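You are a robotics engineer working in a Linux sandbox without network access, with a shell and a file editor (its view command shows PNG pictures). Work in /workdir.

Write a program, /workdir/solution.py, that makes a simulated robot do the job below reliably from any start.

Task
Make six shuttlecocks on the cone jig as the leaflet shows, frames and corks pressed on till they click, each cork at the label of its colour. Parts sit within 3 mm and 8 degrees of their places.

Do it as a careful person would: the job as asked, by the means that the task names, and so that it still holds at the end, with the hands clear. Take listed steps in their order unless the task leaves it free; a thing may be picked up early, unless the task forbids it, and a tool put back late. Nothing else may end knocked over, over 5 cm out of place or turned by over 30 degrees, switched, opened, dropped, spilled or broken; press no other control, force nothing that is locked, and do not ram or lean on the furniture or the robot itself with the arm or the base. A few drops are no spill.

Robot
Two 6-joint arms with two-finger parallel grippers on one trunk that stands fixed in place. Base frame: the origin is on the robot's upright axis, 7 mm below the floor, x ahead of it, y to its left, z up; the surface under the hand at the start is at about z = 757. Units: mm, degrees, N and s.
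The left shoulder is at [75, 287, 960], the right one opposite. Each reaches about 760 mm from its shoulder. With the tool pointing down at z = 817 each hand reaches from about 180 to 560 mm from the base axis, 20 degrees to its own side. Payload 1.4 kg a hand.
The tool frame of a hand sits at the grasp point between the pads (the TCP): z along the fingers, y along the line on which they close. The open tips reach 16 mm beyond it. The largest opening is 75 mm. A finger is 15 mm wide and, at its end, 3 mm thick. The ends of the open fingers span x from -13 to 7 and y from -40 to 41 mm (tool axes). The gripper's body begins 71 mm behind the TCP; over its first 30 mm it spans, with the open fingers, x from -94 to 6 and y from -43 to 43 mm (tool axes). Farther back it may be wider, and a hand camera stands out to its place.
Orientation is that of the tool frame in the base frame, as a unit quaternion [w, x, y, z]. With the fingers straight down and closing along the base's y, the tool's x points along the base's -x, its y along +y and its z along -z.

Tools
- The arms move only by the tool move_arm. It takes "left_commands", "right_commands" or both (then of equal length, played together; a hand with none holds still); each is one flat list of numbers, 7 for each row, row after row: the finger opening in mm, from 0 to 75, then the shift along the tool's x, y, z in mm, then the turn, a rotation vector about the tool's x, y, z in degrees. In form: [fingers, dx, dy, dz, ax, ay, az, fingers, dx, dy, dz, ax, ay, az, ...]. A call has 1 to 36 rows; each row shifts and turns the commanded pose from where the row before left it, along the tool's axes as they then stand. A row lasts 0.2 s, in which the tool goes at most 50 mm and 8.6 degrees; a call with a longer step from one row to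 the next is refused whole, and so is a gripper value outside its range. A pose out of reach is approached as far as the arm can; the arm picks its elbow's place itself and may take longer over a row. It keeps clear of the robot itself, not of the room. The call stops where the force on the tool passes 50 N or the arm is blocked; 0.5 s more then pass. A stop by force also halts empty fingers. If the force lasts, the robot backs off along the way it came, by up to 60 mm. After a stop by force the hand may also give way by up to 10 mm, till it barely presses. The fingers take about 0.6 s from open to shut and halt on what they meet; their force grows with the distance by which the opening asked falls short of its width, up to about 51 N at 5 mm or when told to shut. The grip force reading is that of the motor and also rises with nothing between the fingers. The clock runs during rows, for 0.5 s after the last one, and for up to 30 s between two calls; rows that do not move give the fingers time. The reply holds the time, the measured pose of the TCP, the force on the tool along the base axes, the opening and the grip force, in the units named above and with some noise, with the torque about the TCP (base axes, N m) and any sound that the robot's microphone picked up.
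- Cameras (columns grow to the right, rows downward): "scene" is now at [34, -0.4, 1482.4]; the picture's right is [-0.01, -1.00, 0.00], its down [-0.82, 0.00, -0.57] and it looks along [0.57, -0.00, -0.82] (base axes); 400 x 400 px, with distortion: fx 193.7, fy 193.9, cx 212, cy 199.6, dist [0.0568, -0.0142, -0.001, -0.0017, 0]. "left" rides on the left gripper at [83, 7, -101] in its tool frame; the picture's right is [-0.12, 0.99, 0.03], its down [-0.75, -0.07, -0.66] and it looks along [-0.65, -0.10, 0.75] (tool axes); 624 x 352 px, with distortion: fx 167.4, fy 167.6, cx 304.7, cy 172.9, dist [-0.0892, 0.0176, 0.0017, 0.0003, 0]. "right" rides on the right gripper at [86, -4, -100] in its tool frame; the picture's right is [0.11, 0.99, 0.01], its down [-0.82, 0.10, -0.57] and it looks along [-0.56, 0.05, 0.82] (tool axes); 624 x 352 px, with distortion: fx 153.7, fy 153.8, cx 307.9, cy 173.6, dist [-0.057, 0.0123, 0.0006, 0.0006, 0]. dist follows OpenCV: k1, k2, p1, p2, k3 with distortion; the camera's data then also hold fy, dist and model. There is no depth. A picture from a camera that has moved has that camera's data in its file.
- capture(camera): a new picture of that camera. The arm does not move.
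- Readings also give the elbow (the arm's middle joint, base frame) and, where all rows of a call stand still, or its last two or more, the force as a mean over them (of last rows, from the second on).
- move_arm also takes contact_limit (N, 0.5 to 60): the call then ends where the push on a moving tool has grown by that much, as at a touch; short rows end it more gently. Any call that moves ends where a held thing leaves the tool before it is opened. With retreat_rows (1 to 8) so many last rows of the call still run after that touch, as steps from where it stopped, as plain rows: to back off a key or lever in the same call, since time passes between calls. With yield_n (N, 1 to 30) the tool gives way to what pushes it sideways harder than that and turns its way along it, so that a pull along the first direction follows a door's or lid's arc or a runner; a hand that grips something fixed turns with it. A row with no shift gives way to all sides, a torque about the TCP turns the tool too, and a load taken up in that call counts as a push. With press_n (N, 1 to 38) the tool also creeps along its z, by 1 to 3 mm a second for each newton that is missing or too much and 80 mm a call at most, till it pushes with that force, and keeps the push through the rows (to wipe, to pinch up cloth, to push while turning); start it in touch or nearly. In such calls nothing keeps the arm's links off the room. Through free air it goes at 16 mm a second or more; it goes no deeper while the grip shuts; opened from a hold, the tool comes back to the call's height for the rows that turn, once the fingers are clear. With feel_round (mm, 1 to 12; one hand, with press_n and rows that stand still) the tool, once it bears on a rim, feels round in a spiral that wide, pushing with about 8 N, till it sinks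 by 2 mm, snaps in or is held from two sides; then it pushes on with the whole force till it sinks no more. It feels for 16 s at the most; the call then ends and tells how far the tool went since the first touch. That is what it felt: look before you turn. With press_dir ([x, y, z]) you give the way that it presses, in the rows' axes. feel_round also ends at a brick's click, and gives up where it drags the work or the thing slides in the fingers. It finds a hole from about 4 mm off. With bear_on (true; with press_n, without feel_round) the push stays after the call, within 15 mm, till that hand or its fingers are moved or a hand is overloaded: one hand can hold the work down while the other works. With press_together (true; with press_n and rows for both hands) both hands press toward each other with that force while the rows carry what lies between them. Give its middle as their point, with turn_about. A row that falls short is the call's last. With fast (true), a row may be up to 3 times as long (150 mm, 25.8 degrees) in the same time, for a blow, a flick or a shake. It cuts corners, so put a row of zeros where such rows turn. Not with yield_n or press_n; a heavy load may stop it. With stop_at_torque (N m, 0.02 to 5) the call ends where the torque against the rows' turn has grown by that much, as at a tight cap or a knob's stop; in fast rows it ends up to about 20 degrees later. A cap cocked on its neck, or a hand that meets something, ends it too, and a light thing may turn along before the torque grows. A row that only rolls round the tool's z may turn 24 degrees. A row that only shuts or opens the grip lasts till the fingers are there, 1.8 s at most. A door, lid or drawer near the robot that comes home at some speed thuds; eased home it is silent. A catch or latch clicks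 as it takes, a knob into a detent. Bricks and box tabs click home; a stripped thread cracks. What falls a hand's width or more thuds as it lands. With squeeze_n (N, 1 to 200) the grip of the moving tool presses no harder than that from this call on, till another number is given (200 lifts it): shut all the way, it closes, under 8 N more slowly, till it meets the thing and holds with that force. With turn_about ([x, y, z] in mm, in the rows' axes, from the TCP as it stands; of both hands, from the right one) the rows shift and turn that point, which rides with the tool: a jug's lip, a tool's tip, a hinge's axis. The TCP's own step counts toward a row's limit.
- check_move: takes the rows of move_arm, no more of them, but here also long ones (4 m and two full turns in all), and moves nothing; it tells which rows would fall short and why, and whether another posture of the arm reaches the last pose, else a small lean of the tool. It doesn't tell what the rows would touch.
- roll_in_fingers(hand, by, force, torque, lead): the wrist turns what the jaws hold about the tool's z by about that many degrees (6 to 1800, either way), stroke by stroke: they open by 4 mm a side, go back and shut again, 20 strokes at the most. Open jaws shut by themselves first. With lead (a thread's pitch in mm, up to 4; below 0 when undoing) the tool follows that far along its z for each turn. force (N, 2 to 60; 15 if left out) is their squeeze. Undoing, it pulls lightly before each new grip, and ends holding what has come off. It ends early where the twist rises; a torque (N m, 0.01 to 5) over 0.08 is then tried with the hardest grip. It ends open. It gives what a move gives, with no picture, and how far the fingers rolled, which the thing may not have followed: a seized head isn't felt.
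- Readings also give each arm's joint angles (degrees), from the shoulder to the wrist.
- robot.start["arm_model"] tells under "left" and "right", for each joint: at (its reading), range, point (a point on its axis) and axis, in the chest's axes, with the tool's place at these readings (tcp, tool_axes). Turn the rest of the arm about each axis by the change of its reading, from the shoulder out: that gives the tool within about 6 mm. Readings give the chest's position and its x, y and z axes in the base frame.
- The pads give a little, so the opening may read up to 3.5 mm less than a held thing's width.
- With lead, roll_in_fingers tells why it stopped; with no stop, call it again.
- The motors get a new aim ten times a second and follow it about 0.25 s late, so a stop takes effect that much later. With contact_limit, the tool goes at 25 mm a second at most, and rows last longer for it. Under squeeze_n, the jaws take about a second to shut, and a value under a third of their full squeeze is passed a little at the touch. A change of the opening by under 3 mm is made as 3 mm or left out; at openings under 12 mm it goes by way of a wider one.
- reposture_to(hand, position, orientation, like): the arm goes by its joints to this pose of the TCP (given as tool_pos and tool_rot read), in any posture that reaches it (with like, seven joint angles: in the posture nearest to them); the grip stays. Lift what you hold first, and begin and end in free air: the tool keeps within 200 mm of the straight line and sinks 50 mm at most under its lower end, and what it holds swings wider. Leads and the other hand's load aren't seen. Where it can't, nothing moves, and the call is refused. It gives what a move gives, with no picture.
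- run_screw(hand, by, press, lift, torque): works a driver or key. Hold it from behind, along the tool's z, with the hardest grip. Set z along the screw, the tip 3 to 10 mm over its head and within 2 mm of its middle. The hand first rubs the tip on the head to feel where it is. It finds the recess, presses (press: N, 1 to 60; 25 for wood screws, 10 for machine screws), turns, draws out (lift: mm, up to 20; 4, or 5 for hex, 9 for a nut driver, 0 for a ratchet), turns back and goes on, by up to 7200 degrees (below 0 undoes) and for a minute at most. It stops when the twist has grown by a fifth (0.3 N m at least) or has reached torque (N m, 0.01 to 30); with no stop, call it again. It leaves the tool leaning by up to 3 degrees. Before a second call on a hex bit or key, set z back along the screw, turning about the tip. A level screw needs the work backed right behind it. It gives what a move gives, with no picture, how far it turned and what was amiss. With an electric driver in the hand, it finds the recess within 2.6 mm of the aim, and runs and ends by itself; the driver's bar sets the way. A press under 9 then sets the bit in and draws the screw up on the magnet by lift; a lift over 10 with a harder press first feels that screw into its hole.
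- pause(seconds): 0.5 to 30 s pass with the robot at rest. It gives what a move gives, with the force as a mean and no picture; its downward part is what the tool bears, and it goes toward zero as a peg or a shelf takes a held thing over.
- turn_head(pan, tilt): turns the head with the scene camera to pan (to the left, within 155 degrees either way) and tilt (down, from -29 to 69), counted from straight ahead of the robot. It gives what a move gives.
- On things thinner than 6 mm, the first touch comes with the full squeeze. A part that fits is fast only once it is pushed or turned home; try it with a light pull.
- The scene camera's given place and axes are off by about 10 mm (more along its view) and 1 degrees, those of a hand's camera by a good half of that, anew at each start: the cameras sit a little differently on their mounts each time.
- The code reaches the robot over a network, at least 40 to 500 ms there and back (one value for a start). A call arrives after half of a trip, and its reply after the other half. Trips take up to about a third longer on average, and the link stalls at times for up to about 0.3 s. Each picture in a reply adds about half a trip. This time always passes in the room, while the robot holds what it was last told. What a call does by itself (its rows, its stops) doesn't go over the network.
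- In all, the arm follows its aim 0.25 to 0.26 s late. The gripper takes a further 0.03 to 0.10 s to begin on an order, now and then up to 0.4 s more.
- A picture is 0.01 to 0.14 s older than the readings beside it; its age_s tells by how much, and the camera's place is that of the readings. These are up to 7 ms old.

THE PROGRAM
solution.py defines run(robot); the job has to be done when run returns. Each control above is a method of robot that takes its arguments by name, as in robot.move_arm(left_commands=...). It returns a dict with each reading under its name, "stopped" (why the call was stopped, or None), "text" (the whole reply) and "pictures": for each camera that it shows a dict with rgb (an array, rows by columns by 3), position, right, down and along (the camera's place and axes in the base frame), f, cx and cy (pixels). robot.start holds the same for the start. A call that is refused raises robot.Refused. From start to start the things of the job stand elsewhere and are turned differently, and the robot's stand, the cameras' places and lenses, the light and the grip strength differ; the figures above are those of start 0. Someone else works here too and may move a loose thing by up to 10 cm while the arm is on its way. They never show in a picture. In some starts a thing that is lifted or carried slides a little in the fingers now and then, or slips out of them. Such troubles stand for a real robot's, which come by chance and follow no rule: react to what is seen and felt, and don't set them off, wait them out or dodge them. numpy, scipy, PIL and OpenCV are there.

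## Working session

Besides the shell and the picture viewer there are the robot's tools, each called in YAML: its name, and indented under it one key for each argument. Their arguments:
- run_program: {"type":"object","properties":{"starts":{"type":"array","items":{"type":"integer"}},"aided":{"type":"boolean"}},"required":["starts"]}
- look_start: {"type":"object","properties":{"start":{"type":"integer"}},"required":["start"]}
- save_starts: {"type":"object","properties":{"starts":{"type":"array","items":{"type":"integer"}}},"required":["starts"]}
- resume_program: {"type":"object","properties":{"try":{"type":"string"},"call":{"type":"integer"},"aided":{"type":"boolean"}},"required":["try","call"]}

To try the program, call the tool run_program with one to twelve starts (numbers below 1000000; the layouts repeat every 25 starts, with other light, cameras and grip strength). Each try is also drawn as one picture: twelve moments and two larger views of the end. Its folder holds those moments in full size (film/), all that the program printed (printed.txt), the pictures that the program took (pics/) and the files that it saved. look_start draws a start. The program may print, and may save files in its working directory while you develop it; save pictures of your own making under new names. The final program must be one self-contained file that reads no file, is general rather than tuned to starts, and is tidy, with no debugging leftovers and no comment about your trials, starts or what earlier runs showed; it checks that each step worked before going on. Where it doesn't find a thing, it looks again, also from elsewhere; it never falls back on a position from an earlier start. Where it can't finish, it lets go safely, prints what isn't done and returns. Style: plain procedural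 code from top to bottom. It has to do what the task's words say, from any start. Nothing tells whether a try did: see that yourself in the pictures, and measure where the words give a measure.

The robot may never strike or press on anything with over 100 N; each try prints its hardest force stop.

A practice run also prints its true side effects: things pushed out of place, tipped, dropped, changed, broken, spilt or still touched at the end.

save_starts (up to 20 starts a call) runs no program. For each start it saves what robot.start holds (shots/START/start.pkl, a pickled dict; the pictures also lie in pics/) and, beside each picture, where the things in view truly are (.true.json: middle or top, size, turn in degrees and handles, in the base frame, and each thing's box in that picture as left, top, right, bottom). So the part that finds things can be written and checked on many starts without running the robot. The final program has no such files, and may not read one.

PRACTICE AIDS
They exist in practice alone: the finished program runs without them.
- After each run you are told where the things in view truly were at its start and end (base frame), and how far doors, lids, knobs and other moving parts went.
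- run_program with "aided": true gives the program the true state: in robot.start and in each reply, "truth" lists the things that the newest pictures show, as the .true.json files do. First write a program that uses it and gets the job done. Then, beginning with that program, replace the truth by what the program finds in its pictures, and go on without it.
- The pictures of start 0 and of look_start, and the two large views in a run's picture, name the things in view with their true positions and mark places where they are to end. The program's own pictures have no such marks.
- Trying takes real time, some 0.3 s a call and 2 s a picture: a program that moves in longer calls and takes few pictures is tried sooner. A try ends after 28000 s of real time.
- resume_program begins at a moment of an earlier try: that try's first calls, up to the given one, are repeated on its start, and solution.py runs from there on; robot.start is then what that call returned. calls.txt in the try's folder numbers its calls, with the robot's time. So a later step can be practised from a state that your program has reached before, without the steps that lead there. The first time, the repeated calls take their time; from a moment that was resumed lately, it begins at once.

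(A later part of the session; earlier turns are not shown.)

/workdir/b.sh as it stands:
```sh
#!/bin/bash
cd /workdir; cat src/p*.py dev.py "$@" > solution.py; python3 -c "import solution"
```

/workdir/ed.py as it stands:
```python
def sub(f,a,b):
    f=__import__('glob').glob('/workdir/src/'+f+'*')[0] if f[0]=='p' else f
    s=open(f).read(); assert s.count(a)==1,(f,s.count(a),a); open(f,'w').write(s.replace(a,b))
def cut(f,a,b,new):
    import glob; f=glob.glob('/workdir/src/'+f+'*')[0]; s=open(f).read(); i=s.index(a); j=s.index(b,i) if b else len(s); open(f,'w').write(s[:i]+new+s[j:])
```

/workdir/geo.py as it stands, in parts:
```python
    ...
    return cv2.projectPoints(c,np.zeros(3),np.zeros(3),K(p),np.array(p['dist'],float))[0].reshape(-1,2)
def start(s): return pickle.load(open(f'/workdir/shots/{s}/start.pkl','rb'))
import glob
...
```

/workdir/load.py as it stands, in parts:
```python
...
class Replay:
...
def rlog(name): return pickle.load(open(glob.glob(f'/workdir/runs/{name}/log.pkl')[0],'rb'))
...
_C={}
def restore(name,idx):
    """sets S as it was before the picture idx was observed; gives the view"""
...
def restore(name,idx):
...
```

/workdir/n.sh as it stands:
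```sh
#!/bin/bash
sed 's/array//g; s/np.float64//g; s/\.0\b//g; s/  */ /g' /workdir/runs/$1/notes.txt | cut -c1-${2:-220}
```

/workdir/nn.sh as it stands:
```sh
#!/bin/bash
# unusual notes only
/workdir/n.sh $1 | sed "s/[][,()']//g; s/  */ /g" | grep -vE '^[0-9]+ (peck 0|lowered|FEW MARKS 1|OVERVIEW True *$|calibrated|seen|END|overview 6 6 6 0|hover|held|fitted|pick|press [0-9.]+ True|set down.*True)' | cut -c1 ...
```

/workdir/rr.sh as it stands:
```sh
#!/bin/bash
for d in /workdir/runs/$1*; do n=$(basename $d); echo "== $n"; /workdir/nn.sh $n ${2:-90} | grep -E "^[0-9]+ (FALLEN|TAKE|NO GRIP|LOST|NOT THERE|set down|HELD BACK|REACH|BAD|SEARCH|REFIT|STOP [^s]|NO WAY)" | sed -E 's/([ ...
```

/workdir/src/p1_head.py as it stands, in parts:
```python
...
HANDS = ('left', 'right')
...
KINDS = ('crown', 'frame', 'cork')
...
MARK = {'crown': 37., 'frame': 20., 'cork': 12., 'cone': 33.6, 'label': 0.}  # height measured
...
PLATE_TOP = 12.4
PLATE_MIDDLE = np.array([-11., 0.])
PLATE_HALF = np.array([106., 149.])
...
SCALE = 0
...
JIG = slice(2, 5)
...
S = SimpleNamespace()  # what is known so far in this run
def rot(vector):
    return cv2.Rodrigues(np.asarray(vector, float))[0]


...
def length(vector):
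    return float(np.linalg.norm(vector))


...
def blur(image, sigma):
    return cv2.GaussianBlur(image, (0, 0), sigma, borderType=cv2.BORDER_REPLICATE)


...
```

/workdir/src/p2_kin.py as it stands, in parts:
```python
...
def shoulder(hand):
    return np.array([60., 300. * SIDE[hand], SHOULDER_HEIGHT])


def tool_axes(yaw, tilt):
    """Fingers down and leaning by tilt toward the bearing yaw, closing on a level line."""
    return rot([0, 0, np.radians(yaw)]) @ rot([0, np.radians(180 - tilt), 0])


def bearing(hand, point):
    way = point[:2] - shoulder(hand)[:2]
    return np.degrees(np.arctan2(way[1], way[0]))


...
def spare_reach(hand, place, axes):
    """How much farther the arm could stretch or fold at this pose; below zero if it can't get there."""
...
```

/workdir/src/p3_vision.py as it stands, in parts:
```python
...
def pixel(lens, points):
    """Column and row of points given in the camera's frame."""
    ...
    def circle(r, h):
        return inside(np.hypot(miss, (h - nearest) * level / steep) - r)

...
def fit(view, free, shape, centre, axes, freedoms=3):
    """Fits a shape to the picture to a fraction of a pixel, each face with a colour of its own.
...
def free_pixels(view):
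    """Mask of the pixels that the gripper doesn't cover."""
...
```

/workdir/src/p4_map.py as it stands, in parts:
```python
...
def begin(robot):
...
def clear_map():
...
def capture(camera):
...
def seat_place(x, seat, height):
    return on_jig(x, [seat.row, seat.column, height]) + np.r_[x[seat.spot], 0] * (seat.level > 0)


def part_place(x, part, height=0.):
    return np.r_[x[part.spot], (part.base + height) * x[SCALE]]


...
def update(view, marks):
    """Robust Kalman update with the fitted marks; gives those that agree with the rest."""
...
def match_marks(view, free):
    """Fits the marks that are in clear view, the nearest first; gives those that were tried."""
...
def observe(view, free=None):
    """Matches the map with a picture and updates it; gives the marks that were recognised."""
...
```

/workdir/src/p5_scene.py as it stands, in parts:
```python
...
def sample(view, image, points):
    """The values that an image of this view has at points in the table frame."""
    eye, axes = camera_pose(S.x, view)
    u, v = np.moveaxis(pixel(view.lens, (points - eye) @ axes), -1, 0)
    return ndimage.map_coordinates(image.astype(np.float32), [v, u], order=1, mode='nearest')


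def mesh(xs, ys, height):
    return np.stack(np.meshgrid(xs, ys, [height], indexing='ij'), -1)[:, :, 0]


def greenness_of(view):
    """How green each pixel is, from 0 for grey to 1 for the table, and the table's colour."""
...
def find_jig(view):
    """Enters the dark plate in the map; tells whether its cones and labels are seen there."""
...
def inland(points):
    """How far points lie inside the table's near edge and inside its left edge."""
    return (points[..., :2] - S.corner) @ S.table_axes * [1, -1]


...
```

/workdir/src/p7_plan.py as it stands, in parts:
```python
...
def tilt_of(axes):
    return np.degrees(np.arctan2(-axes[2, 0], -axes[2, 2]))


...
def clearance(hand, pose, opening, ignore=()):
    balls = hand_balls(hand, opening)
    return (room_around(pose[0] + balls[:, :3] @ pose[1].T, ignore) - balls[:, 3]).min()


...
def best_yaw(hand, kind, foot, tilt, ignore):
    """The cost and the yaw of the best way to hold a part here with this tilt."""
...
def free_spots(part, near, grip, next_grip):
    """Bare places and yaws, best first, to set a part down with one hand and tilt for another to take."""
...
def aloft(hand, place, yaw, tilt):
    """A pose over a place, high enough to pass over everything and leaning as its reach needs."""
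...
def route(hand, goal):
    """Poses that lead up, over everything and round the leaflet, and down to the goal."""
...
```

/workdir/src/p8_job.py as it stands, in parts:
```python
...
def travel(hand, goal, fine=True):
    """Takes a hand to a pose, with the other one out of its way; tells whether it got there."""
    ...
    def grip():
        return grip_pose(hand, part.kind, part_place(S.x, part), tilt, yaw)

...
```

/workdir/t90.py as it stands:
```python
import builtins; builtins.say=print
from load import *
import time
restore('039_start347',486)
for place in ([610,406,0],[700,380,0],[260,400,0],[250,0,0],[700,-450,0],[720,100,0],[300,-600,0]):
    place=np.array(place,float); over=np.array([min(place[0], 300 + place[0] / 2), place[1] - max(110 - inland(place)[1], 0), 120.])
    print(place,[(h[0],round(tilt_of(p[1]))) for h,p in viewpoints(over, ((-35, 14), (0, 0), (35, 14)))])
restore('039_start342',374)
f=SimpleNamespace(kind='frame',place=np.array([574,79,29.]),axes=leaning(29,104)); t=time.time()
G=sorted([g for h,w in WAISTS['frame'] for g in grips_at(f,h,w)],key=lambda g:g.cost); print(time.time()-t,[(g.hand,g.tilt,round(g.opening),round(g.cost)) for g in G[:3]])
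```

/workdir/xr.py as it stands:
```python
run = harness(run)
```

```bash
cd /workdir && cat > e18.py <<'E'
from ed import sub, cut
cut('p7', "def viewpoints(", "def route(", '''def nearest_hands(place):
    return sorted(HANDS, key=lambda hand: length((place - shoulder(hand))[:2]))


def viewpoints(place):
    """Hands and poses from which a cone's stack can be seen well, the nearest hand first."""
    poses = [(hand, aloft(hand, place, bearing(hand, place) + swing, tilt))
             for hand in nearest_hands(place) for swing, tilt in ((0, 24), (25, 34), (-25, 44))]
    return [(hand, pose) for hand, pose in poses
            if spare_reach(hand, *pose) > 4 and clearance(hand, pose, 75.) > 12 and length((pose[0] - place)[:2]) < 60]


def ground_viewpoints(place):
    """Hands and poses from which the ground round a place can be seen, the nearest hand first."""
    poses = []
    for hand, swing in product(nearest_hands(place), (-35, 0, 35)):
        yaw = bearing(hand, place) + swing
        for tilt in range(16 if swing else 4, 50, 6):
            pose = aloft(hand, np.r_[place[:2], 120.] - 2.6 * tilt * rot([0, 0, np.radians(yaw)])[:, 0], yaw, tilt)
            if tilt_of(pose[1]) < tilt + 1 and clearance(hand, pose, S.opening[hand]) > 5:
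                poses.append((hand, pose))
                break
    return poses


''')
sub('p8', "viewpoints(seat_place(S.x, seat, 0.), ((0, 24), (25, 34), (-25, 44)))[:2]", "viewpoints(seat_place(S.x, seat, 0.))[:2]")
cut('p8', "    sights, over = [], np.array(", "        view = capture(hand)\n        observe(view)\n        sights.append", '''    sights, S.opening = [], dict.fromkeys(HANDS, 75.)
    for hand, pose in ground_viewpoints(place)[:3]:
        travel(hand, pose)
''')
E
python3 e18.py; sed -i 's/viewpoints(over, .*)))\])/ground_viewpoints(place)])/' t90.py; sed -i 's/for h,p in viewpoints(over, ((-35, 14), (0, 0), (35, 14)))/for h,p in ground_viewpoints(place)/' t90.py; cat >> t90.py <<'E'
print([(seat_place(S.x,s,0.)[:2].round(),s.level) for s in S.seats],S.x[SCALE])
E
python3 t90.py
```

```text
[610. 406.   0.] [('l', 22), ('l', 16), ('l', 22)]
[700. 380.   0.] [('l', 34), ('l', 28), ('l', 34)]
[260. 400.   0.] [('l', 16), ('l', 4), ('l', 16), ('r', 40)]
[250.   0.   0.] [('l', 16), ('l', 4), ('l', 16), ('r', 16), ('r', 4), ('r', 16)]
[ 700. -450.    0.] [('r', 40), ('r', 34), ('r', 40)]
[720. 100.   0.] [('l', 46), ('l', 34), ('l', 46), ('r', 46)]
[ 300. -600.    0.] [('r', 16), ('r', 4), ('r', 16)]
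1.8973290920257568 []
[(array([615., 146.]), 2), (array([603.,  43.]), 2), (array([593., -59.]), 2), (array([518., 156.]), 1), (array([507.,  54.]), 1), (array([496., -48.]), 1)] 1.0816972603627837
```

```bash
cd /workdir && python3 - <<'E'
from ed import sub
sub('p7', "if spare > 4 and room > -2:", "if spare > 4 and room > -8:  # a finger may brush the feathers")
E
python3 t90.py | tail -2 | head -1; ./b.sh xdrop.py xr.py
```

```text
1.8543851375579834 [('left', 52, 44, 27), ('left', 52, 58, 27), ('left', 52, 44, 28)]
```

run_program:
  starts: [337,342,343,347,348,349]
  aided: true

```text
start 337: the program ran to its end; ended at 3250 s after 1257 calls; force stops 0; side effects: none; picture: runs/040_start337/film.png
truly, at the start (base frame, mm): feather crown middle [414.0, 243.0, 768.0], turned -161.0 degrees; feather crown middle [294.0, 144.0, 768.0], turned 63.0 degrees; feather crown middle [305.0, 333.0, 768.0], turned -126.0 degrees; feather crown middle [658.0, 326.0, 768.0], turned -31.0 degrees; feather crown middle [538.0, 284.0, 768.0], turned -24.0 degrees; feather crown middle [654.0, -297.0, 768.0], turned 160.0 degrees; nylon frame middle [305.0, -67.0, 769.0], turned -127.0 degrees; green-striped cork middle [272.0, -237.0, 760.0], turned -64.0 degrees; nylon frame middle [291.0, -186.0, 769.0], turned 86.0 degrees; green-striped cork middle [420.0, -356.0, 760.0], turned -57.0 degrees; nylon frame middle [527.0, 367.0, 769.0], turned -16.0 degrees; blue-striped cork middle [419.0, -445.0, 760.0], turned 65.0 degrees; nylon frame middle [472.0, -254.0, 769.0], turned 167.0 degrees; blue-striped cork middle [269.0, -288.0, 760.0], turned -49.0 degrees; nylon frame middle [567.0, -73.0, 769.0], turned 128.0 degrees; red-striped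 cork middle [315.0, -454.0, 760.0], turned 121.0 degrees
truly, at the end (base frame, mm): feather crown middle [504.0, 119.0, 782.0], turned -174.0 degrees; feather crown middle [485.0, -62.0, 782.0], turned 31.0 degrees; feather crown middle [417.0, 128.0, 782.0], turned -158.0 degrees; feather crown middle [494.0, 28.0, 782.0], turned -79.0 degrees; feather crown middle [400.0, -53.0, 782.0], turned -68.0 degrees; feather crown middle [408.0, 37.0, 782.0], turned -126.0 degrees; nylon frame middle [417.0, 128.0, 817.0], turned -96.0 degrees; green-striped cork middle [504.0, 119.0, 842.0], turned -19.0 degrees; nylon frame middle [485.0, -62.0, 817.0], turned 89.0 degrees; green-striped cork middle [417.0, 128.0, 842.0], turned 3.0 degrees; nylon frame middle [504.0, 119.0, 817.0], turned -45.0 degrees; blue-striped cork middle [494.0, 28.0, 842.0], turned 126.0 degrees; nylon frame middle [537.0, -203.0, 764.0], turned 107.0 degrees; blue-striped cork middle [408.0, 37.0, 842.0], turned -26.0 degrees; nylon frame middle [494.0, 28.0, 817.0], turned 141.0 degrees; red-striped cork middle [315.0, -454.0, 760.0], turned 121.0 degrees
Not done: the near cone at the red label lacks its frame, cork.

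start 342: the program ran to its end; ended at 1919 s after 866 calls; force stops 0; side effects: none; picture: runs/040_start342/film.png
truly, at the start (base frame, mm): feather crown middle [584.0, 373.0, 779.0], turned -56.0 degrees; feather crown middle [409.0, 388.0, 779.0], turned -66.0 degrees; feather crown middle [497.0, -238.0, 779.0], turned -157.0 degrees; feather crown middle [554.0, 250.0, 779.0], turned -106.0 degrees; feather crown middle [687.0, 306.0, 779.0], turned 106.0 degrees; feather crown middle [418.0, 255.0, 779.0], turned -143.0 degrees; nylon frame middle [362.0, -110.0, 779.0], turned 101.0 degrees; green-striped cork middle [522.0, -353.0, 770.0], turned -113.0 degrees; nylon frame middle [390.0, 91.0, 779.0], turned -65.0 degrees; green-striped cork middle [587.0, -361.0, 770.0], turned -25.0 degrees; nylon frame middle [494.0, -156.0, 779.0], turned -93.0 degrees; blue-striped cork middle [427.0, -295.0, 770.0], turned -10.0 degrees; nylon frame middle [417.0, -214.0, 779.0], turned -32.0 degrees; blue-striped cork middle [316.0, -157.0, 770.0], turned 78.0 degrees; nylon frame middle [643.0, -207.0, 779.0], turned 123.0 degrees; red-striped cork middle [481.0, -329.0, 770.0], turned 136.0 degrees
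truly, at the end (base frame, mm): feather crown middle [615.0, 143.0, 795.0], turned -87.0 degrees; feather crown middle [518.0, 154.0, 795.0], turned -94.0 degrees; feather crown middle [593.0, -62.0, 795.0], turned -137.0 degrees; feather crown middle [507.0, 51.0, 795.0], turned -131.0 degrees; feather crown middle [604.0, 41.0, 795.0], turned 145.0 degrees; feather crown middle [496.0, -52.0, 795.0], turned 175.0 degrees; nylon frame middle [615.0, 143.0, 834.0], turned 140.0 degrees; green-striped cork middle [505.0, 97.0, 784.0], turned 95.0 degrees; nylon frame middle [518.0, 154.0, 834.0], turned 82.0 degrees; green-striped cork middle [615.0, 143.0, 863.0], turned 60.0 degrees; nylon frame middle [496.0, -52.0, 834.0], turned -82.0 degrees; blue-striped cork middle [507.0, 51.0, 863.0], turned 28.0 degrees; nylon frame middle [604.0, 41.0, 834.0], turned -4.0 degrees; blue-striped cork middle [604.0, 41.0, 863.0], turned 114.0 degrees; nylon frame middle [507.0, 51.0, 834.0], turned 100.0 degrees; red-striped cork middle [593.0, -62.0, 863.0], turned 164.0 degrees
Not done: the near cone at the green label lacks its cork.

start 343: the program ran to its end; ended at 2073 s after 896 calls; force stops 0; side effects: none; picture: runs/040_start343/film.png
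truly, at the start (base frame, mm): feather crown middle [592.0, -169.0, 777.0], turned -169.0 degrees; feather crown middle [495.0, 383.0, 777.0], turned -54.0 degrees; feather crown middle [367.0, -147.0, 777.0], turned -129.0 degrees; feather crown middle [563.0, 267.0, 777.0], turned 132.0 degrees; feather crown middle [687.0, 84.0, 777.0], turned 169.0 degrees; feather crown middle [697.0, 333.0, 777.0], turned -10.0 degrees; nylon frame middle [363.0, 229.0, 778.0], turned 165.0 degrees; green-striped cork middle [663.0, -190.0, 768.0], turned -20.0 degrees; nylon frame middle [380.0, -239.0, 778.0], turned -108.0 degrees; green-striped cork middle [424.0, -410.0, 768.0], turned 40.0 degrees; nylon frame middle [334.0, -10.0, 778.0], turned -106.0 degrees; blue-striped cork middle [475.0, -323.0, 768.0], turned -3.0 degrees; nylon frame middle [459.0, -120.0, 778.0], turned -34.0 degrees; blue-striped cork middle [332.0, -282.0, 768.0], turned -38.0 degrees; nylon frame middle [360.0, 76.0, 778.0], turned -19.0 degrees; red-striped cork middle [391.0, -311.0, 768.0], turned 119.0 degrees
truly, at the end (base frame, mm): feather crown middle [586.0, -48.0, 793.0], turned -170.0 degrees; feather crown middle [496.0, 63.0, 793.0], turned -90.0 degrees; feather crown middle [601.0, 157.0, 793.0], turned -89.0 degrees; feather crown middle [504.0, 165.0, 793.0], turned -21.0 degrees; feather crown middle [593.0, 56.0, 793.0], turned -42.0 degrees; feather crown middle [489.0, -40.0, 793.0], turned -54.0 degrees; nylon frame middle [504.0, 165.0, 832.0], turned 145.0 degrees; green-striped cork middle [504.0, 165.0, 861.0], turned 44.0 degrees; nylon frame middle [489.0, -40.0, 832.0], turned -86.0 degrees; green-striped cork middle [601.0, 157.0, 861.0], turned 136.0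 degrees; nylon frame middle [601.0, 157.0, 832.0], turned -73.0 degrees; blue-striped cork middle [496.0, 63.0, 861.0], turned 64.0 degrees; nylon frame middle [593.0, 56.0, 832.0], turned -12.0 degrees; blue-striped cork middle [593.0, 56.0, 861.0], turned 25.0 degrees; nylon frame middle [496.0, 63.0, 832.0], turned -13.0 degrees; red-striped cork middle [586.0, -48.0, 861.0], turned 146.0 degrees

start 347: the program ran to its end; ended at 2752 s after 998 calls; force stops 0; side effects: none; picture: runs/040_start347/film.png
truly, at the start (base frame, mm): feather crown middle [352.0, 278.0, 775.0], turned -99.0 degrees; feather crown middle [358.0, -49.0, 775.0], turned -67.0 degrees; feather crown middle [344.0, -233.0, 775.0], turned 17.0 degrees; feather crown middle [514.0, 369.0, 775.0], turned -10.0 degrees; feather crown middle [342.0, 149.0, 775.0], turned 119.0 degrees; feather crown middle [405.0, -165.0, 775.0], turned -134.0 degrees; nylon frame middle [403.0, 380.0, 775.0], turned 85.0 degrees; green-striped cork middle [494.0, -457.0, 766.0], turned -94.0 degrees; nylon frame middle [508.0, 223.0, 775.0], turned -87.0 degrees; green-striped cork middle [430.0, -347.0, 766.0], turned 10.0 degrees; nylon frame middle [700.0, 265.0, 775.0], turned -63.0 degrees; blue-striped cork middle [404.0, -269.0, 766.0], turned 137.0 degrees; nylon frame middle [493.0, -154.0, 775.0], turned -7.0 degrees; blue-striped cork middle [562.0, -277.0, 766.0], turned 53.0 degrees; nylon frame middle [558.0, -178.0, 775.0], turned 3.0 degrees; red-striped cork middle [647.0, -325.0, 766.0], turned -23.0 degrees
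truly, at the end (base frame, mm): feather crown middle [485.0, 136.0, 789.0], turned -114.0 degrees; feather crown middle [478.0, 37.0, 789.0], turned -2.0 degrees; feather crown middle [472.0, -61.0, 789.0], turned 31.0 degrees; feather crown middle [570.0, 32.0, 789.0], turned -46.0 degrees; feather crown middle [577.0, 130.0, 789.0], turned 130.0 degrees; feather crown middle [566.0, -67.0, 789.0], turned -122.0 degrees; nylon frame middle [485.0, 136.0, 827.0], turned 64.0 degrees; green-striped cork middle [485.0, 136.0, 854.0], turned 2.0 degrees; nylon frame middle [577.0, 130.0, 827.0], turned -93.0 degrees; green-striped cork middle [577.0, 130.0, 854.0], turned 94.0 degrees; nylon frame middle [478.0, 37.0, 827.0], turned 69.0 degrees; blue-striped cork middle [404.0, -269.0, 766.0], turned 137.0 degrees; nylon frame middle [364.0, -213.0, 775.0], turned -125.0 degrees; blue-striped cork middle [478.0, 37.0, 854.0], turned 89.0 degrees; nylon frame middle [566.0, -67.0, 827.0], turned 13.0 degrees; red-striped cork middle [566.0, -67.0, 854.0], turned 4.0 degrees
Not done: the far cone at the blue label lacks its frame, cork.

start 348: the program ran to its end; ended at 18 s after 12 calls; force stops 0; side effects: none; picture: runs/040_start348/film.png
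truly, at the start (base frame, mm): feather crown middle [724.0, -52.0, 764.0], turned -44.0 degrees; feather crown middle [287.0, 431.0, 764.0], turned 154.0 degrees; feather crown middle [560.0, -196.0, 764.0], turned 118.0 degrees; feather crown middle [510.0, -82.0, 764.0], turned -80.0 degrees; feather crown middle [496.0, 318.0, 764.0], turned -39.0 degrees; feather crown middle [500.0, 424.0, 764.0], turned 55.0 degrees; nylon frame middle [435.0, -97.0, 764.0], turned -29.0 degrees; green-striped cork middle [693.0, -326.0, 756.0], turned 50.0 degrees; nylon frame middle [348.0, -124.0, 764.0], turned -21.0 degrees; green-striped cork middle [476.0, -206.0, 756.0], turned 11.0 degrees; nylon frame middle [289.0, 314.0, 764.0], turned -73.0 degrees; blue-striped cork middle [656.0, -266.0, 756.0], turned -76.0 degrees; nylon frame middle [357.0, 140.0, 764.0], turned -176.0 degrees; blue-striped cork middle [541.0, -287.0, 756.0], turned -73.0 degrees; nylon frame middle [573.0, -123.0, 764.0], turned -159.0 degrees; red-striped cork middle [720.0, -196.0, 756.0], turned -152.0 degrees
truly, at the end (base frame, mm): feather crown middle [724.0, -52.0, 764.0], turned -44.0 degrees; feather crown middle [287.0, 431.0, 764.0], turned 154.0 degrees; feather crown middle [560.0, -196.0, 764.0], turned 118.0 degrees; feather crown middle [510.0, -82.0, 764.0], turned -80.0 degrees; feather crown middle [496.0, 318.0, 764.0], turned -39.0 degrees; feather crown middle [500.0, 424.0, 764.0], turned 55.0 degrees; nylon frame middle [435.0, -97.0, 764.0], turned -29.0 degrees; green-striped cork middle [693.0, -326.0, 756.0], turned 50.0 degrees; nylon frame middle [348.0, -124.0, 764.0], turned -21.0 degrees; green-striped cork middle [476.0, -206.0, 756.0], turned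 11.0 degrees; nylon frame middle [289.0, 314.0, 764.0], turned -73.0 degrees; blue-striped cork middle [656.0, -266.0, 756.0], turned -76.0 degrees; nylon frame middle [357.0, 140.0, 764.0], turned -176.0 degrees; blue-striped cork middle [541.0, -287.0, 756.0], turned -73.0 degrees; nylon frame middle [573.0, -123.0, 764.0], turned -159.0 degrees; red-striped cork middle [720.0, -196.0, 756.0], turned -152.0 degrees
Not done: the cone jig was not found.

start 349: the program ran to its end; ended at 2061 s after 871 calls; force stops 0; side effects: none; picture: runs/040_start349/film.png
truly, at the start (base frame, mm): feather crown middle [359.0, -142.0, 773.0], turned 139.0 degrees; feather crown middle [468.0, 278.0, 773.0], turned -25.0 degrees; feather crown middle [259.0, 128.0, 773.0], turned 86.0 degrees; feather crown middle [355.0, 321.0, 773.0], turned -89.0 degrees; feather crown middle [252.0, 360.0, 773.0], turned 161.0 degrees; feather crown middle [672.0, 328.0, 773.0], turned 46.0 degrees; nylon frame middle [282.0, -80.0, 773.0], turned -91.0 degrees; green-striped cork middle [254.0, -236.0, 765.0], turned -144.0 degrees; nylon frame middle [329.0, -263.0, 773.0], turned 122.0 degrees; green-striped cork middle [380.0, -401.0, 765.0], turned -131.0 degrees; nylon frame middle [274.0, 246.0, 773.0], turned -76.0 degrees; blue-striped cork middle [450.0, -269.0, 765.0], turned -63.0 degrees; nylon frame middle [427.0, -144.0, 773.0], turned 106.0 degrees; blue-striped cork middle [383.0, -259.0, 765.0], turned 7.0 degrees; nylon frame middle [560.0, -104.0, 773.0], turned 113.0 degrees; red-striped cork middle [281.0, -426.0, 765.0], turned 179.0 degrees
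truly, at the end (base frame, mm): feather crown middle [394.0, -49.0, 788.0], turned 157.0 degrees; feather crown middle [391.0, 47.0, 788.0], turned -49.0 degrees; feather crown middle [482.0, 49.0, 788.0], turned 107.0 degrees; feather crown middle [478.0, 145.0, 788.0], turned -114.0 degrees; feather crown middle [390.0, 143.0, 788.0], turned 125.0 degrees; feather crown middle [484.0, -46.0, 788.0], turned -30.0 degrees; nylon frame middle [478.0, 145.0, 824.0], turned -62.0 degrees; green-striped cork middle [478.0, 145.0, 850.0], turned -96.0 degrees; nylon frame middle [484.0, -46.0, 824.0], turned 141.0 degrees; green-striped cork middle [390.0, 143.0, 850.0], turned -66.0 degrees; nylon frame middle [390.0, 143.0, 824.0], turned 22.0 degrees; blue-striped cork middle [391.0, 47.0, 850.0], turned -16.0 degrees; nylon frame middle [394.0, -49.0, 824.0], turned 149.0 degrees; blue-striped cork middle [482.0, 49.0, 850.0], turned 39.0 degrees; nylon frame middle [482.0, 49.0, 824.0], turned 131.0 degrees; red-striped cork middle [394.0, -49.0, 850.0], turned -115.0 degrees
```

```bash
cd /workdir && cat > t91.py <<'E'
import builtins; builtins.say=print
from load import *
run='040_start348'; ims=[]
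for i in restore(run,None):
    v=restore(run,i); ok=find_jig(v); M=match_marks(v,free_pixels(v)); g,c=greenness_of(v)
    print(ok,S.x[SCALE].round(2),S.x[JIG].round(2),c.round(),round(v.lens.f),[(m.shape[0][0][0],round(m.fit.score,2),int(m.found)) for m in M])
    im=cv2.resize(v.rgb.astype(np.uint8)[...,::-1].copy(),None,fx=2,fy=2,interpolation=cv2.INTER_CUBIC)
    for m in M: cv2.circle(im,tuple(np.int32(2*pixel(v.lens,m.centre)+.5)),2,(0,255,255),-1)
    if not ims: ims=[im[200:600,150:650],cv2.cvtColor(cv2.resize(np.uint8(np.clip(g,0,1.3)*190),None,fx=2,fy=2)[200:600,150:650],cv2.COLOR_GRAY2BGR)]
cv2.imwrite('v/a.png',np.hstack(ims))
E
python3 t91.py
```

```text
False 1.12 [556.34 128.24  -0.35] [104. 142. 116.] 191 [('s', np.float64(0.92), 1), ('l', np.float64(0.27), 0), ('s', np.float64(0.92), 1), ('l', np.float64(0.26), 0), ('s', np.float64(0.67), 1), ('s', np.float64(0.7), 1), ('l', np.float64(0.06), 0), ('s', np.float64(0.39), 0), ('s', np.float64(0.38), 0)]
False 1.12 [564.34 124.24  -0.35] [105. 143. 117.] 191 [('s', np.float64(0.9), 1), ('l', np.float64(0.26), 0), ('s', np.float64(0.96), 1), ('l', np.float64(0.3), 0), ('s', np.float64(0.65), 1), ('s', np.float64(0.65), 1), ('l', np.float64(0.13), 0), ('s', np.float64(0.46), 0), ('s', np.float64(0.42), 0)]
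False 1.12 [548.34 120.24  -0.35] [103. 141. 116.] 191 [('s', np.float64(0.85), 1), ('l', np.float64(0.45), 0), ('s', np.float64(0.95), 1), ('l', np.float64(0.39), 0), ('s', np.float64(0.3), 0), ('s', np.float64(0.71), 1), ('l', np.float64(0.08), 0), ('s', np.float64(0.44), 0), ('s', np.float64(0.4), 0)]
```

View /workdir/v/a.png

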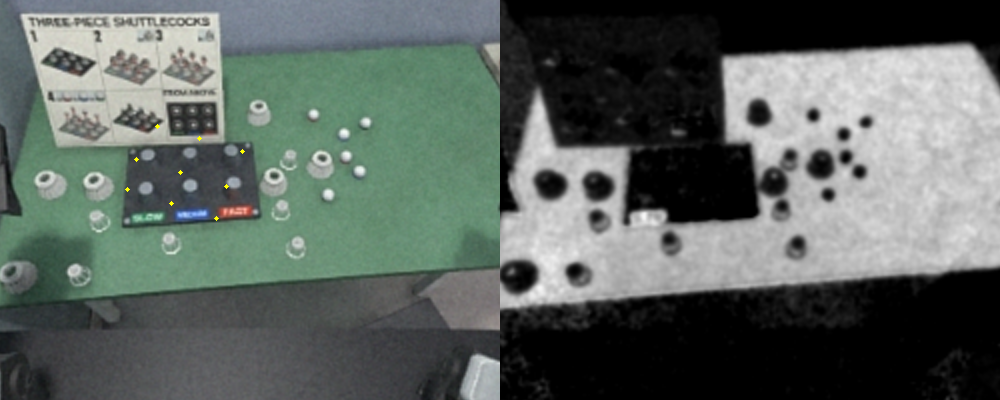

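```bash
cd /workdir && cat > e19.py <<'E'
from ed import sub, cut
cut('p5', "def find_jig(view):", "def inland(", '''def fit_plate(view, dark):
    """The scale and the jig's place and turn with which its plate best covers a dark area."""
    grid = mesh(np.arange(150, 900, 4), np.arange(-480, 500, 4), PLATE_TOP)
    plan, options = sample(view, dark, grid), []
    for turn in np.radians(np.arange(-20, 21, 2)):
        for scale in np.arange(.88, 1.15, .03):
            points = mesh(np.arange(-200, 201, 4), np.arange(-220, 221, 4), 0) @ rot([0, 0, turn]) / scale
            model = np.float32(np.all(np.abs(points[..., :2]) < PLATE_HALF, -1))
            _, score, _, (column, row) = cv2.minMaxLoc(cv2.matchTemplate(plan - .42, model, cv2.TM_CCORR))
            options.append((score, turn, scale, *grid[row + 50, column + 55, :2]))
    _, turn, scale, *middle = max(options)
    return scale, np.r_[middle - rot([0, 0, turn])[:2, :2] @ PLATE_MIDDLE, turn]


def find_jig(view):
    """Enters the dark plate in the map; tells whether its cones and labels are seen there."""
    (greenness, colour), options = greenness_of(view), []
    for shade in (.6, .85, 1.2):
        guess = fit_plate(view, np.clip(1 - greenness, 0, 1) * (blur(view.rgb[..., 1], .8) < shade * colour[1]))
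        S.x[SCALE], S.x[JIG] = guess
        shifts = [length(pixel(view.lens, mark.fit.centre) - pixel(view.lens, mark.centre))
                  for mark in match_marks(view, free_pixels(view)) if mark.found]
        options.append((sum(1 / (5 + shift) for shift in shifts), len(shifts), guess))
    _, count, (S.x[SCALE], S.x[JIG]) = max(options, key=lambda option: option[0])
    return count >= 6


''')
E
python3 e19.py; ls shots | wc -l; ls shots | sort -n | tr '\n' ' '; grep -l find_jig t*.py | tr '\n' ' '; grep -n "def shots" -A8 geo.py
```

```text
25
0 1 2 3 4 5 6 7 8 9 10 11 12 13 14 15 16 17 18 19 20 21 22 23 24 t12.py t14.py t61.py t91.py 19:def shots(run,s): return [(i,d,c,p) for i,d in enumerate(log(run,s)) if i>0 for c,p in d['pictures'].items()]
20-def save(rgb,name='a',sc=1):
21-    cv2.imwrite(f'/workdir/v/{name}.png',cv2.resize(np.ascontiguousarray(rgb[...,::-1]) if rgb.ndim==3 else rgb,None,fx=sc,fy=sc,interpolation=cv2.INTER_CUBIC))
22-def grid(ims,cols):
23-    ims=list(ims)
24-    while len(ims)%cols: ims.append(ims[0]*0)
25-    return np.vstack([np.hstack(ims[i:i+cols]) for i in range(0,len(ims),cols)])
```

save_starts:
  starts: [5000,5001,5002,5003,5004,5005,5006,5007,5008,5009,5010,5011,5012,5013,5014,5015,5016,5017,5018,348]

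```text
shots/5000: start.pkl, pics/000_scene.true.json, pics/000_right.true.json, pics/000_left.true.json
shots/5001: start.pkl, pics/000_scene.true.json, pics/000_right.true.json, pics/000_left.true.json
shots/5002: start.pkl, pics/000_scene.true.json, pics/000_right.true.json, pics/000_left.true.json
shots/5003: start.pkl, pics/000_scene.true.json, pics/000_right.true.json, pics/000_left.true.json
shots/5004: start.pkl, pics/000_scene.true.json, pics/000_right.true.json, pics/000_left.true.json
shots/5005: start.pkl, pics/000_scene.true.json, pics/000_right.true.json, pics/000_left.true.json
shots/5006: start.pkl, pics/000_scene.true.json, pics/000_right.true.json, pics/000_left.true.json
shots/5007: start.pkl, pics/000_scene.true.json, pics/000_right.true.json, pics/000_left.true.json
shots/5008: start.pkl, pics/000_scene.true.json, pics/000_right.true.json, pics/000_left.true.json
shots/5009: start.pkl, pics/000_scene.true.json, pics/000_right.true.json, pics/000_left.true.json
shots/5010: start.pkl, pics/000_scene.true.json, pics/000_right.true.json, pics/000_left.true.json
shots/5011: start.pkl, pics/000_scene.true.json, pics/000_right.true.json, pics/000_left.true.json
shots/5012: start.pkl, pics/000_scene.true.json, pics/000_right.true.json, pics/000_left.true.json
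shots/5013: start.pkl, pics/000_scene.true.json, pics/000_right.true.json, pics/000_left.true.json
shots/5014: start.pkl, pics/000_scene.true.json, pics/000_right.true.json, pics/000_left.true.json
shots/5015: start.pkl, pics/000_scene.true.json, pics/000_right.true.json, pics/000_left.true.json
shots/5016: start.pkl, pics/000_scene.true.json, pics/000_right.true.json, pics/000_left.true.json
shots/5017: start.pkl, pics/000_scene.true.json, pics/000_right.true.json, pics/000_left.true.json
shots/5018: start.pkl, pics/000_scene.true.json, pics/000_right.true.json, pics/000_left.true.json
shots/348: start.pkl, pics/000_scene.true.json, pics/000_right.true.json, pics/000_left.true.json
```

```bash
cd /workdir && cat t61.py | head -40; python3 - <<'E'
import json
T=json.load(open('/workdir/shots/348/pics/000_scene.true.json')); T=T if isinstance(T,list) else T.get('things',T)
print(len(T),[t['name'] for t in T][-6:], T[0])
E
```

```text
# offline survey of saved sequences
exec(open('/workdir/load.py').read())
import sys
def say(*a): pass
np.set_printoptions(precision=0)
def V(D,k):
    c,d,r=D['seq'][k]; S.robot.d=d; S.reply=r; return capture(c)
if __name__=='__main__':
  ims=[]
  for s in sys.argv[1:] or sorted(int(f[5:-4]) for f in glob.glob('ds/sv*')):
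    D=pickle.load(open(f'ds/sv{s}.pkl','rb')); begin(Replay(D['start'])); v=V(D,0); ok=find_jig(v)
    n=sum(m.found for m in match_marks(v,free_pixels(v))); err=(S.x-np.r_[D['x'][:65],S.x[65:]])[:5]*[100,0,1,1,57]
    if abs(D['x'][4])<.5: S.x[:65]=D['x'][:65]
    else: observe(v); err*=0
    find_surroundings(v); sp=spot_parts(v,whiteness(v))
    print(s,n,err[[0,2,3,4]],S.corner,'%.1f'%np.degrees(S.table_axes[1,0]),[sum(q[1]==k and q[0]>.55 for q in sp) for k in KINDS],S.leaflet and round(S.leaflet.half_width),end=' | ')
    eye,ax=camera_pose(S.x,v); im=v.rgb[...,::-1].astype(np.uint8).copy()
    pts=np.array([np.r_[S.corner+S.table_axes@q,0] for q in ([600,0],[0,0],[0,-1100])]); cv2.polylines(im,[(pixel(v.lens,(pts-eye)@ax)*8).astype(np.int32)],False,(0,0,255),1,8,3)
    ims.append(im[160:290,50:240])
  cv2.imwrite('v/a.png',grid(ims,7))
16 ['nylon frame', 'blue-striped cork', 'nylon frame', 'blue-striped cork', 'nylon frame', 'red-striped cork'] {'name': 'feather crown', 'centre': [724.0, -52.0, 764.0], 'size': [64.0, 64.0, 40.0], 'yaw': -44.0, 'tilt': 0, 'foot_top_z': [744.0, 784.0], 'box': [233, 146, 246, 159]}
```

```bash
cd /workdir && cat > t92.py <<'E'
import builtins; builtins.say=lambda *a:None
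from load import *
from multiprocessing import Pool
def one(job):
    try:
        if job.startswith('ds'):
            D=pickle.load(open(job,'rb')); begin(Replay(D['start'])); clear_map(); c,d,r=D['seq'][0]; S.robot.d=d; S.reply=r; v=capture(c); ref=D['x']
        elif job.startswith('shots'):
            d=pickle.load(open(job+'/start.pkl','rb')); begin(Replay(d)); clear_map(); S.robot.d=d; v=capture('scene'); ref=None
        else:
            idx=restore(job,None); restore(job,idx[-1]); ref=S.x.copy(); v=restore(job,idx[0]); clear_map()
        ok=find_jig(v); M=match_marks(v,free_pixels(v)); n=sum(m.found for m in M); a=len(observe(v))
        return job,ok,n,a,((S.x[:5]-ref[:5])*[100,0,1,1,57]).round() if ref is not None else np.zeros(5)
    except Exception as e: return job,None,0,0,repr(e)[:50]
runs={r.split('start')[1].split('/')[0]:r.split('/')[1] for r in sorted(glob.glob('runs/0[2-4]*/snaps.pkl'))}
R=Pool(2).map(one,list(runs.values())+glob.glob('ds/sv*')+glob.glob('shots/50*'))
print(len(R),sum(r[1] is None for r in R),np.bincount([r[3] for r in R if r[1] is not None]))
for r in R:
    if r[1] is not None and (not r[1] or r[3]<8 or np.abs(r[4][[0,4]]).max()>4): print(*r)
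E
time python3 t92.py
```

```text
140 0 [  0   0   0   2   3   2   1   0   1 131]
020_start14 True 9 9 [ 5. -0. 20.  2. -1.]
038_start339 True 9 9 [ 6. -0. 18.  1.  0.]
ds/sv7.pkl True 9 9 [  0.   0. 455.  67. 363.]
ds/sv4.pkl True 9 9 [ -0.   0. 427.  88. 686.]
ds/sv0.pkl True 9 9 [   2.    0.  433.   34. -413.]
ds/sv14.pkl True 9 9 [ 5. -0. 20.  2. -1.]
ds/sv133.pkl True 9 9 [  5.   0. -99. 705. -86.]
ds/sv2.pkl True 9 9 [  1.   0. 495.  29. 244.]
shots/5018 False 5 4 [0. 0. 0. 0. 0.]
shots/5002 True 6 5 [0. 0. 0. 0. 0.]
shots/5014 True 6 4 [0. 0. 0. 0. 0.]
shots/5008 False 4 4 [0. 0. 0. 0. 0.]
shots/5009 True 7 5 [0. 0. 0. 0. 0.]
shots/5011 False 4 3 [0. 0. 0. 0. 0.]
shots/5005 False 5 3 [0. 0. 0. 0. 0.]
shots/5000 True 7 6 [0. 0. 0. 0. 0.]
real	1m5.443s
user	1m49.626s
sys	0m1.711s
```

```bash
cd /workdir && ./rr.sh 040_start337 70 60 | tr ';' '\n' | grep -vE 'FALLEN\? [a-z]+ 0\.[012]' | head -30 | paste -sd';'; ./rr.sh 040_start342 70 60 | tr ';' '\n' | tail -11 | paste -sd';';  ./nn.sh 040_start347 60 | sed -E 's/([0-9]{2,})\.[0-9]*/\1/g' | awk '$1>330' | grep -vE 'overview|STOP stag' | head -36 | paste -sd';'
```

```text
== 040_start337;81 NOT THERE crown 662 -300;96 LOST crown staged drop 4;258 LOST frame staged drop 5;270 NOT THERE cork 505 -141;282 FALLEN? frame 0.89 501 -145 14 -3.1 94 -33;292 TAKE right -1.93 71 0.00 52 25 -1.6 -0.5 -0.8;308 NOT THERE cork 528 -187;320 FALLEN? frame 0.83 516 -186 14 94 22 -23;327 TAKE right 4.26 -0.74 0.00 52 25 -0.8 -0.8 -4.2;415 LOST frame staged drop 5;454 NOT THERE frame 528 -219;466 FALLEN? frame 0.85 535 -220 15 96 16 -22;473 TAKE right 12 0.11 -0.00 52 25 1.4 0.1 -3.1;489 NOT THERE frame 330 -330;501 FALLEN? frame 0.87 332 -324 14 36 87 -32;511 TAKE right -41 69 0.00 52 25 -0.5 -0.2 0.6;527 NOT THERE frame 527 -218;539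 FALLEN? frame 0.86 535 -222 15 95 20 -22;546 TAKE right 13 2.59 0.00 52 26 -0.6 -0.9 -2.5;591 NOT THERE frame 526 -217;603 FALLEN? frame 0.86 537 -221 14 95 19 -21;611 TAKE right 13 2.02 -0.00 52 26 -0.6 -0.6 -2.1;627 NOT THERE frame 523 -218;639 FALLEN? frame 0.86 535 -220 14 94 23 -23;646 TAKE right 12 4.24 -0.00 52 25 -0.4 -0.1 -4.2;662 NOT THERE frame 525 -216;674 FALLEN? frame 0.86 535 -220 15 95 22 -21;681 TAKE right 13 3.45 0.00 52 26 0.1 -0.2 -2.5;697 NOT THERE cork 545 -215
767 FALLEN? cork 0.35 502 101 33 0. 0. 100;776 FALLEN cork 0.40 505 99 27 0. 0. 100;788 FALLEN? cork 0.28 433 -24 24 0. 0. 100;791 SEARCH cork;795 SEARCH cork;806 SEARCH cork;821 FALLEN? cork 0.34 502 101 33 0. 0. 100;830 FALLEN cork 0.40 504 100 27 0. 0. 100;842 FALLEN? cork 0.29 434 -23 25 0. 0. 100;845 SEARCH cork;849 SEARCH cork
337 FALLEN? frame 0.27 413 39 16 -95 7.3 -28;427 LOST frame staged drop 7;443 FALLEN? frame 0.10 212 -674 28 26 -70 65;454 FALLEN? frame 0.68 623 215 15 -98 7.3 -18;463 FALLEN frame 0.92 622 214 16 -97 6.4 -22;466 FEW MARKS 0 False;473 TAKE left 42 1.04 -0.28 -36 26 -2.1 -3.8 3.1;483 OVERVIEW True frame 7 624 217;495 FALLEN? frame 0.10 188 -663 15 49 84 -20;506 FALLEN? frame 0.29 445 72 27 99 -8.5 -9.2;517 FALLEN? frame 0.27 445 35 27 97 4.6 -21;570 SEARCH frame;585 FALLEN? frame 0.30 445 70 26 99 -8.7 -8.6;594 FALLEN frame 0.32 435 67 20 -20 92 -33;606 FALLEN? frame 0.27 444 33 27 97 -3.7 -20 ;609 INSPECT cork 330 -386 0 0;613 INSPECT cork 505 -439 0 0;617 INSPECT cork 412 -253 0 0;621 INSPECT cork 656 -305 0 0;625 INSPECT cork 439 -330 0 0;629 INSPECT cork 570 -259 0 0;633 SEARCH frame;639 SEARCH frame;643 INSPECT cork 241 -674 0 1;646 NOT THERE cork 241 -674;658 FALLEN? frame 0.11 206 -720 9.6 -98 2.1 -17;669 FALLEN? frame 0.30 411 69 16 -97 5.1 -21;678 FALLEN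 frame 0.31 433 69 23 -17 93 -32;689 FALLEN? frame 0.27 443 34 27 98 -1.3 -17;783 OVERVIEW False crown 6 374 -198;837 peck 1 -0.3 0.6 1.1;862 LOST cork staged drop 3;872 SEEN -45 0.00 2 None 2;875 INSPECT cork 568 -216 0 2;880 INSPECT cork 241 -674 0 1;884 NOT THERE cork 241 -674
```

```bash
cd /workdir && cat > t93.py <<'E'
import builtins; builtins.say=print
from load import *
run='040_start347'; L=rlog(run); last=None
for i in restore(run,None):
    vars(S).update(pickle.loads(_C[run][2][i])) if False else None
import load
SN=load._C[run][2]
for i in sorted(SN):
    D=pickle.loads(SN[i]); P=[(p.kind,p.known,min(p.misses,1),p.failures) for p in D['parts'] if length(D['x'][p.spot]-[370,-205])<35]
    T=[(t['name'][:7],tuple(np.int32(t['centre'][:2])//3*3),round(t['tilt'])) for t in (L[i][2].get('truth') or []) if length(np.array(t['centre'][:2])-[370,-205])<45]
    if L[i][1]['camera']=='scene' and (P,T)!=last: print(i,P,str(T).replace('np.int32','')); last=(P,T)
E
python3 t93.py; grep -E 'IDENT|set down' runs/040_start347/notes.txt | cut -c1-80 | paste -sd';'
```

```text
4 [] [('feather', ((342), (-234)), 0)]
26 [('crown', False, 0, 0)] [('feather', ((342), (-234)), 0)]
301 [] [('nylon f', ((363), (-213)), 180)]
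340 [('crown', True, 0, 0)] [('nylon f', ((363), (-213)), 180)]
609 [('crown', True, 1, 0)] [('nylon f', ((363), (-213)), 180)]
649 [('crown', True, 0, 0)] [('nylon f', ((363), (-213)), 180)]
692 [('crown', True, 1, 0)] [('nylon f', ((363), (-213)), 180)]
887 [('crown', True, 0, 0)] [('nylon f', ((363), (-213)), 180)]
[152] set down [340.  120.   14.6] True;[304] IDENTIFIED cork crown [ 368.1 -198.9] [ 374.4 -199.2];[358] set down [520. 300.   0.] True;[483] set down [480.  320.    8.5] True;[736] set down [320. -80.   0.] True;[755] set down [320.  20.   0.] True
```

```bash
cd /workdir && cat > e20.py <<'E'
from ed import sub, cut
sub('p4', '''    options = []
    for kind in KINDS:
        place = part_place(S.x, part, MARK[kind])
''', '''    options = []
    for kind in KINDS[min(seat.level for seat in S.seats):]:
        place = part_place(S.x, part, MARK[kind])
''')
sub('p7', '''def best_yaw(hand, kind, foot, tilt, ignore):
    """The cost and the yaw of the best way to hold a part here with this tilt."""
    best = np.inf, 0.
    for swing in (0, 15, -15, 30, -30, 45, -45, 60, -60, 75, -75):
''', '''def best_yaw(kind, foot, ignore, hand, tilt, sideways=False):
    """The cost and the yaw of the best way to hold a part here with this tilt."""
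    best = np.inf, 0.
    for swing in (75, -75) if sideways else (0, 15, -15, 30, -30, 45, -45, 60, -60, 75, -75):
''')
sub('p7', "best_yaw(hand, kind, foot, tilt, ignore)\n", "best_yaw(kind, foot, ignore, hand, tilt)\n")
sub('p7', '''        (cost, yaw), (next_cost, _) = (best_yaw(hand, part.kind, grid[index], tilt, [part])
                                       for hand, tilt in (grip, next_grip))
''', '''        (cost, yaw), (next_cost, _) = (best_yaw(part.kind, grid[index], [part], *way) for way in (grip, next_grip))
''')
sub('p7', "for hand, _ in (grip, next_grip))", "for hand, *_ in (grip, next_grip))")
sub('p7', '''    """Grips round a fallen part at a height, each with the tilt that holds the part most nearly upright."""''',
 '''    """Grips round a fallen part at a height; their slant is the tilt that would hold the part upright."""''')
sub('p7', '''        turn, tilt = axes @ tool_axes(spin, slant), int(np.clip(slant, -36, 52))
''', '''        turn, tilt = axes @ tool_axes(spin, slant), np.clip(slant, *TILT_RANGE)
''')
sub('p7', "opening=opening, tilt=tilt, cost=cost", "opening=opening, slant=slant, cost=cost")
sub('p7', '''def off_wall(hand, pose):''', '''def landing(part, near, grip):
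    """The tilt and the spots for setting a fallen part on its foot, or else on its side for a better grip."""
    tilt = np.clip(grip.slant, *TILT_RANGE)
    if abs(grip.slant - tilt) < 27:
        return tilt, free_spots(part, near, (grip.hand, tilt), (grip.hand, 16))
    tilt = np.clip(grip.slant - 100 * np.sign(grip.slant), *TILT_RANGE)
    return tilt, free_spots(part, near, (grip.hand, tilt, grip.slant > 0), (grip.hand, 48, True))


def off_wall(hand, pose):''')
sub('p1', "WAISTS = {", "TILT_RANGE = (-36, 52)\nWAISTS = {")
sub('p1', "# and the heights at which they can be gripped, each with their width there.", "# the tool's tilts for setting them down, and the heights for gripping them, each with their width there.")
sub('p8', "        spots = free_spots(part, fallen.place, (grip.hand, grip.tilt), (grip.hand, 16))\n", "        grip.tilt, spots = landing(part, fallen.place, grip)\n")
sub('p8', "fallen.score > .44 and", "fallen.score > (.37 if kind == 'cork' else .44) and")
E
python3 e20.py; grep -n "best_yaw" src/*.py; ./b.sh xdrop.py xr.py; awk 'length>120' src/p*.py | grep -v 'say('; rm -rf old/src041; cp -r src old/src041
```

```text
src/p1_head.py:88:RELAY_COST = 8.  # of setting a part down on the way, in the units of best_yaw
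src/p7_plan.py:92:def best_yaw(kind, foot, ignore, hand, tilt, sideways=False):
src/p7_plan.py:120:                cost, yaw = best_yaw(kind, foot, ignore, hand, tilt)
src/p7_plan.py:174:        (cost, yaw), (next_cost, _) = (best_yaw(part.kind, grid[index], [part], *way) for way in (grip, next_grip))
```

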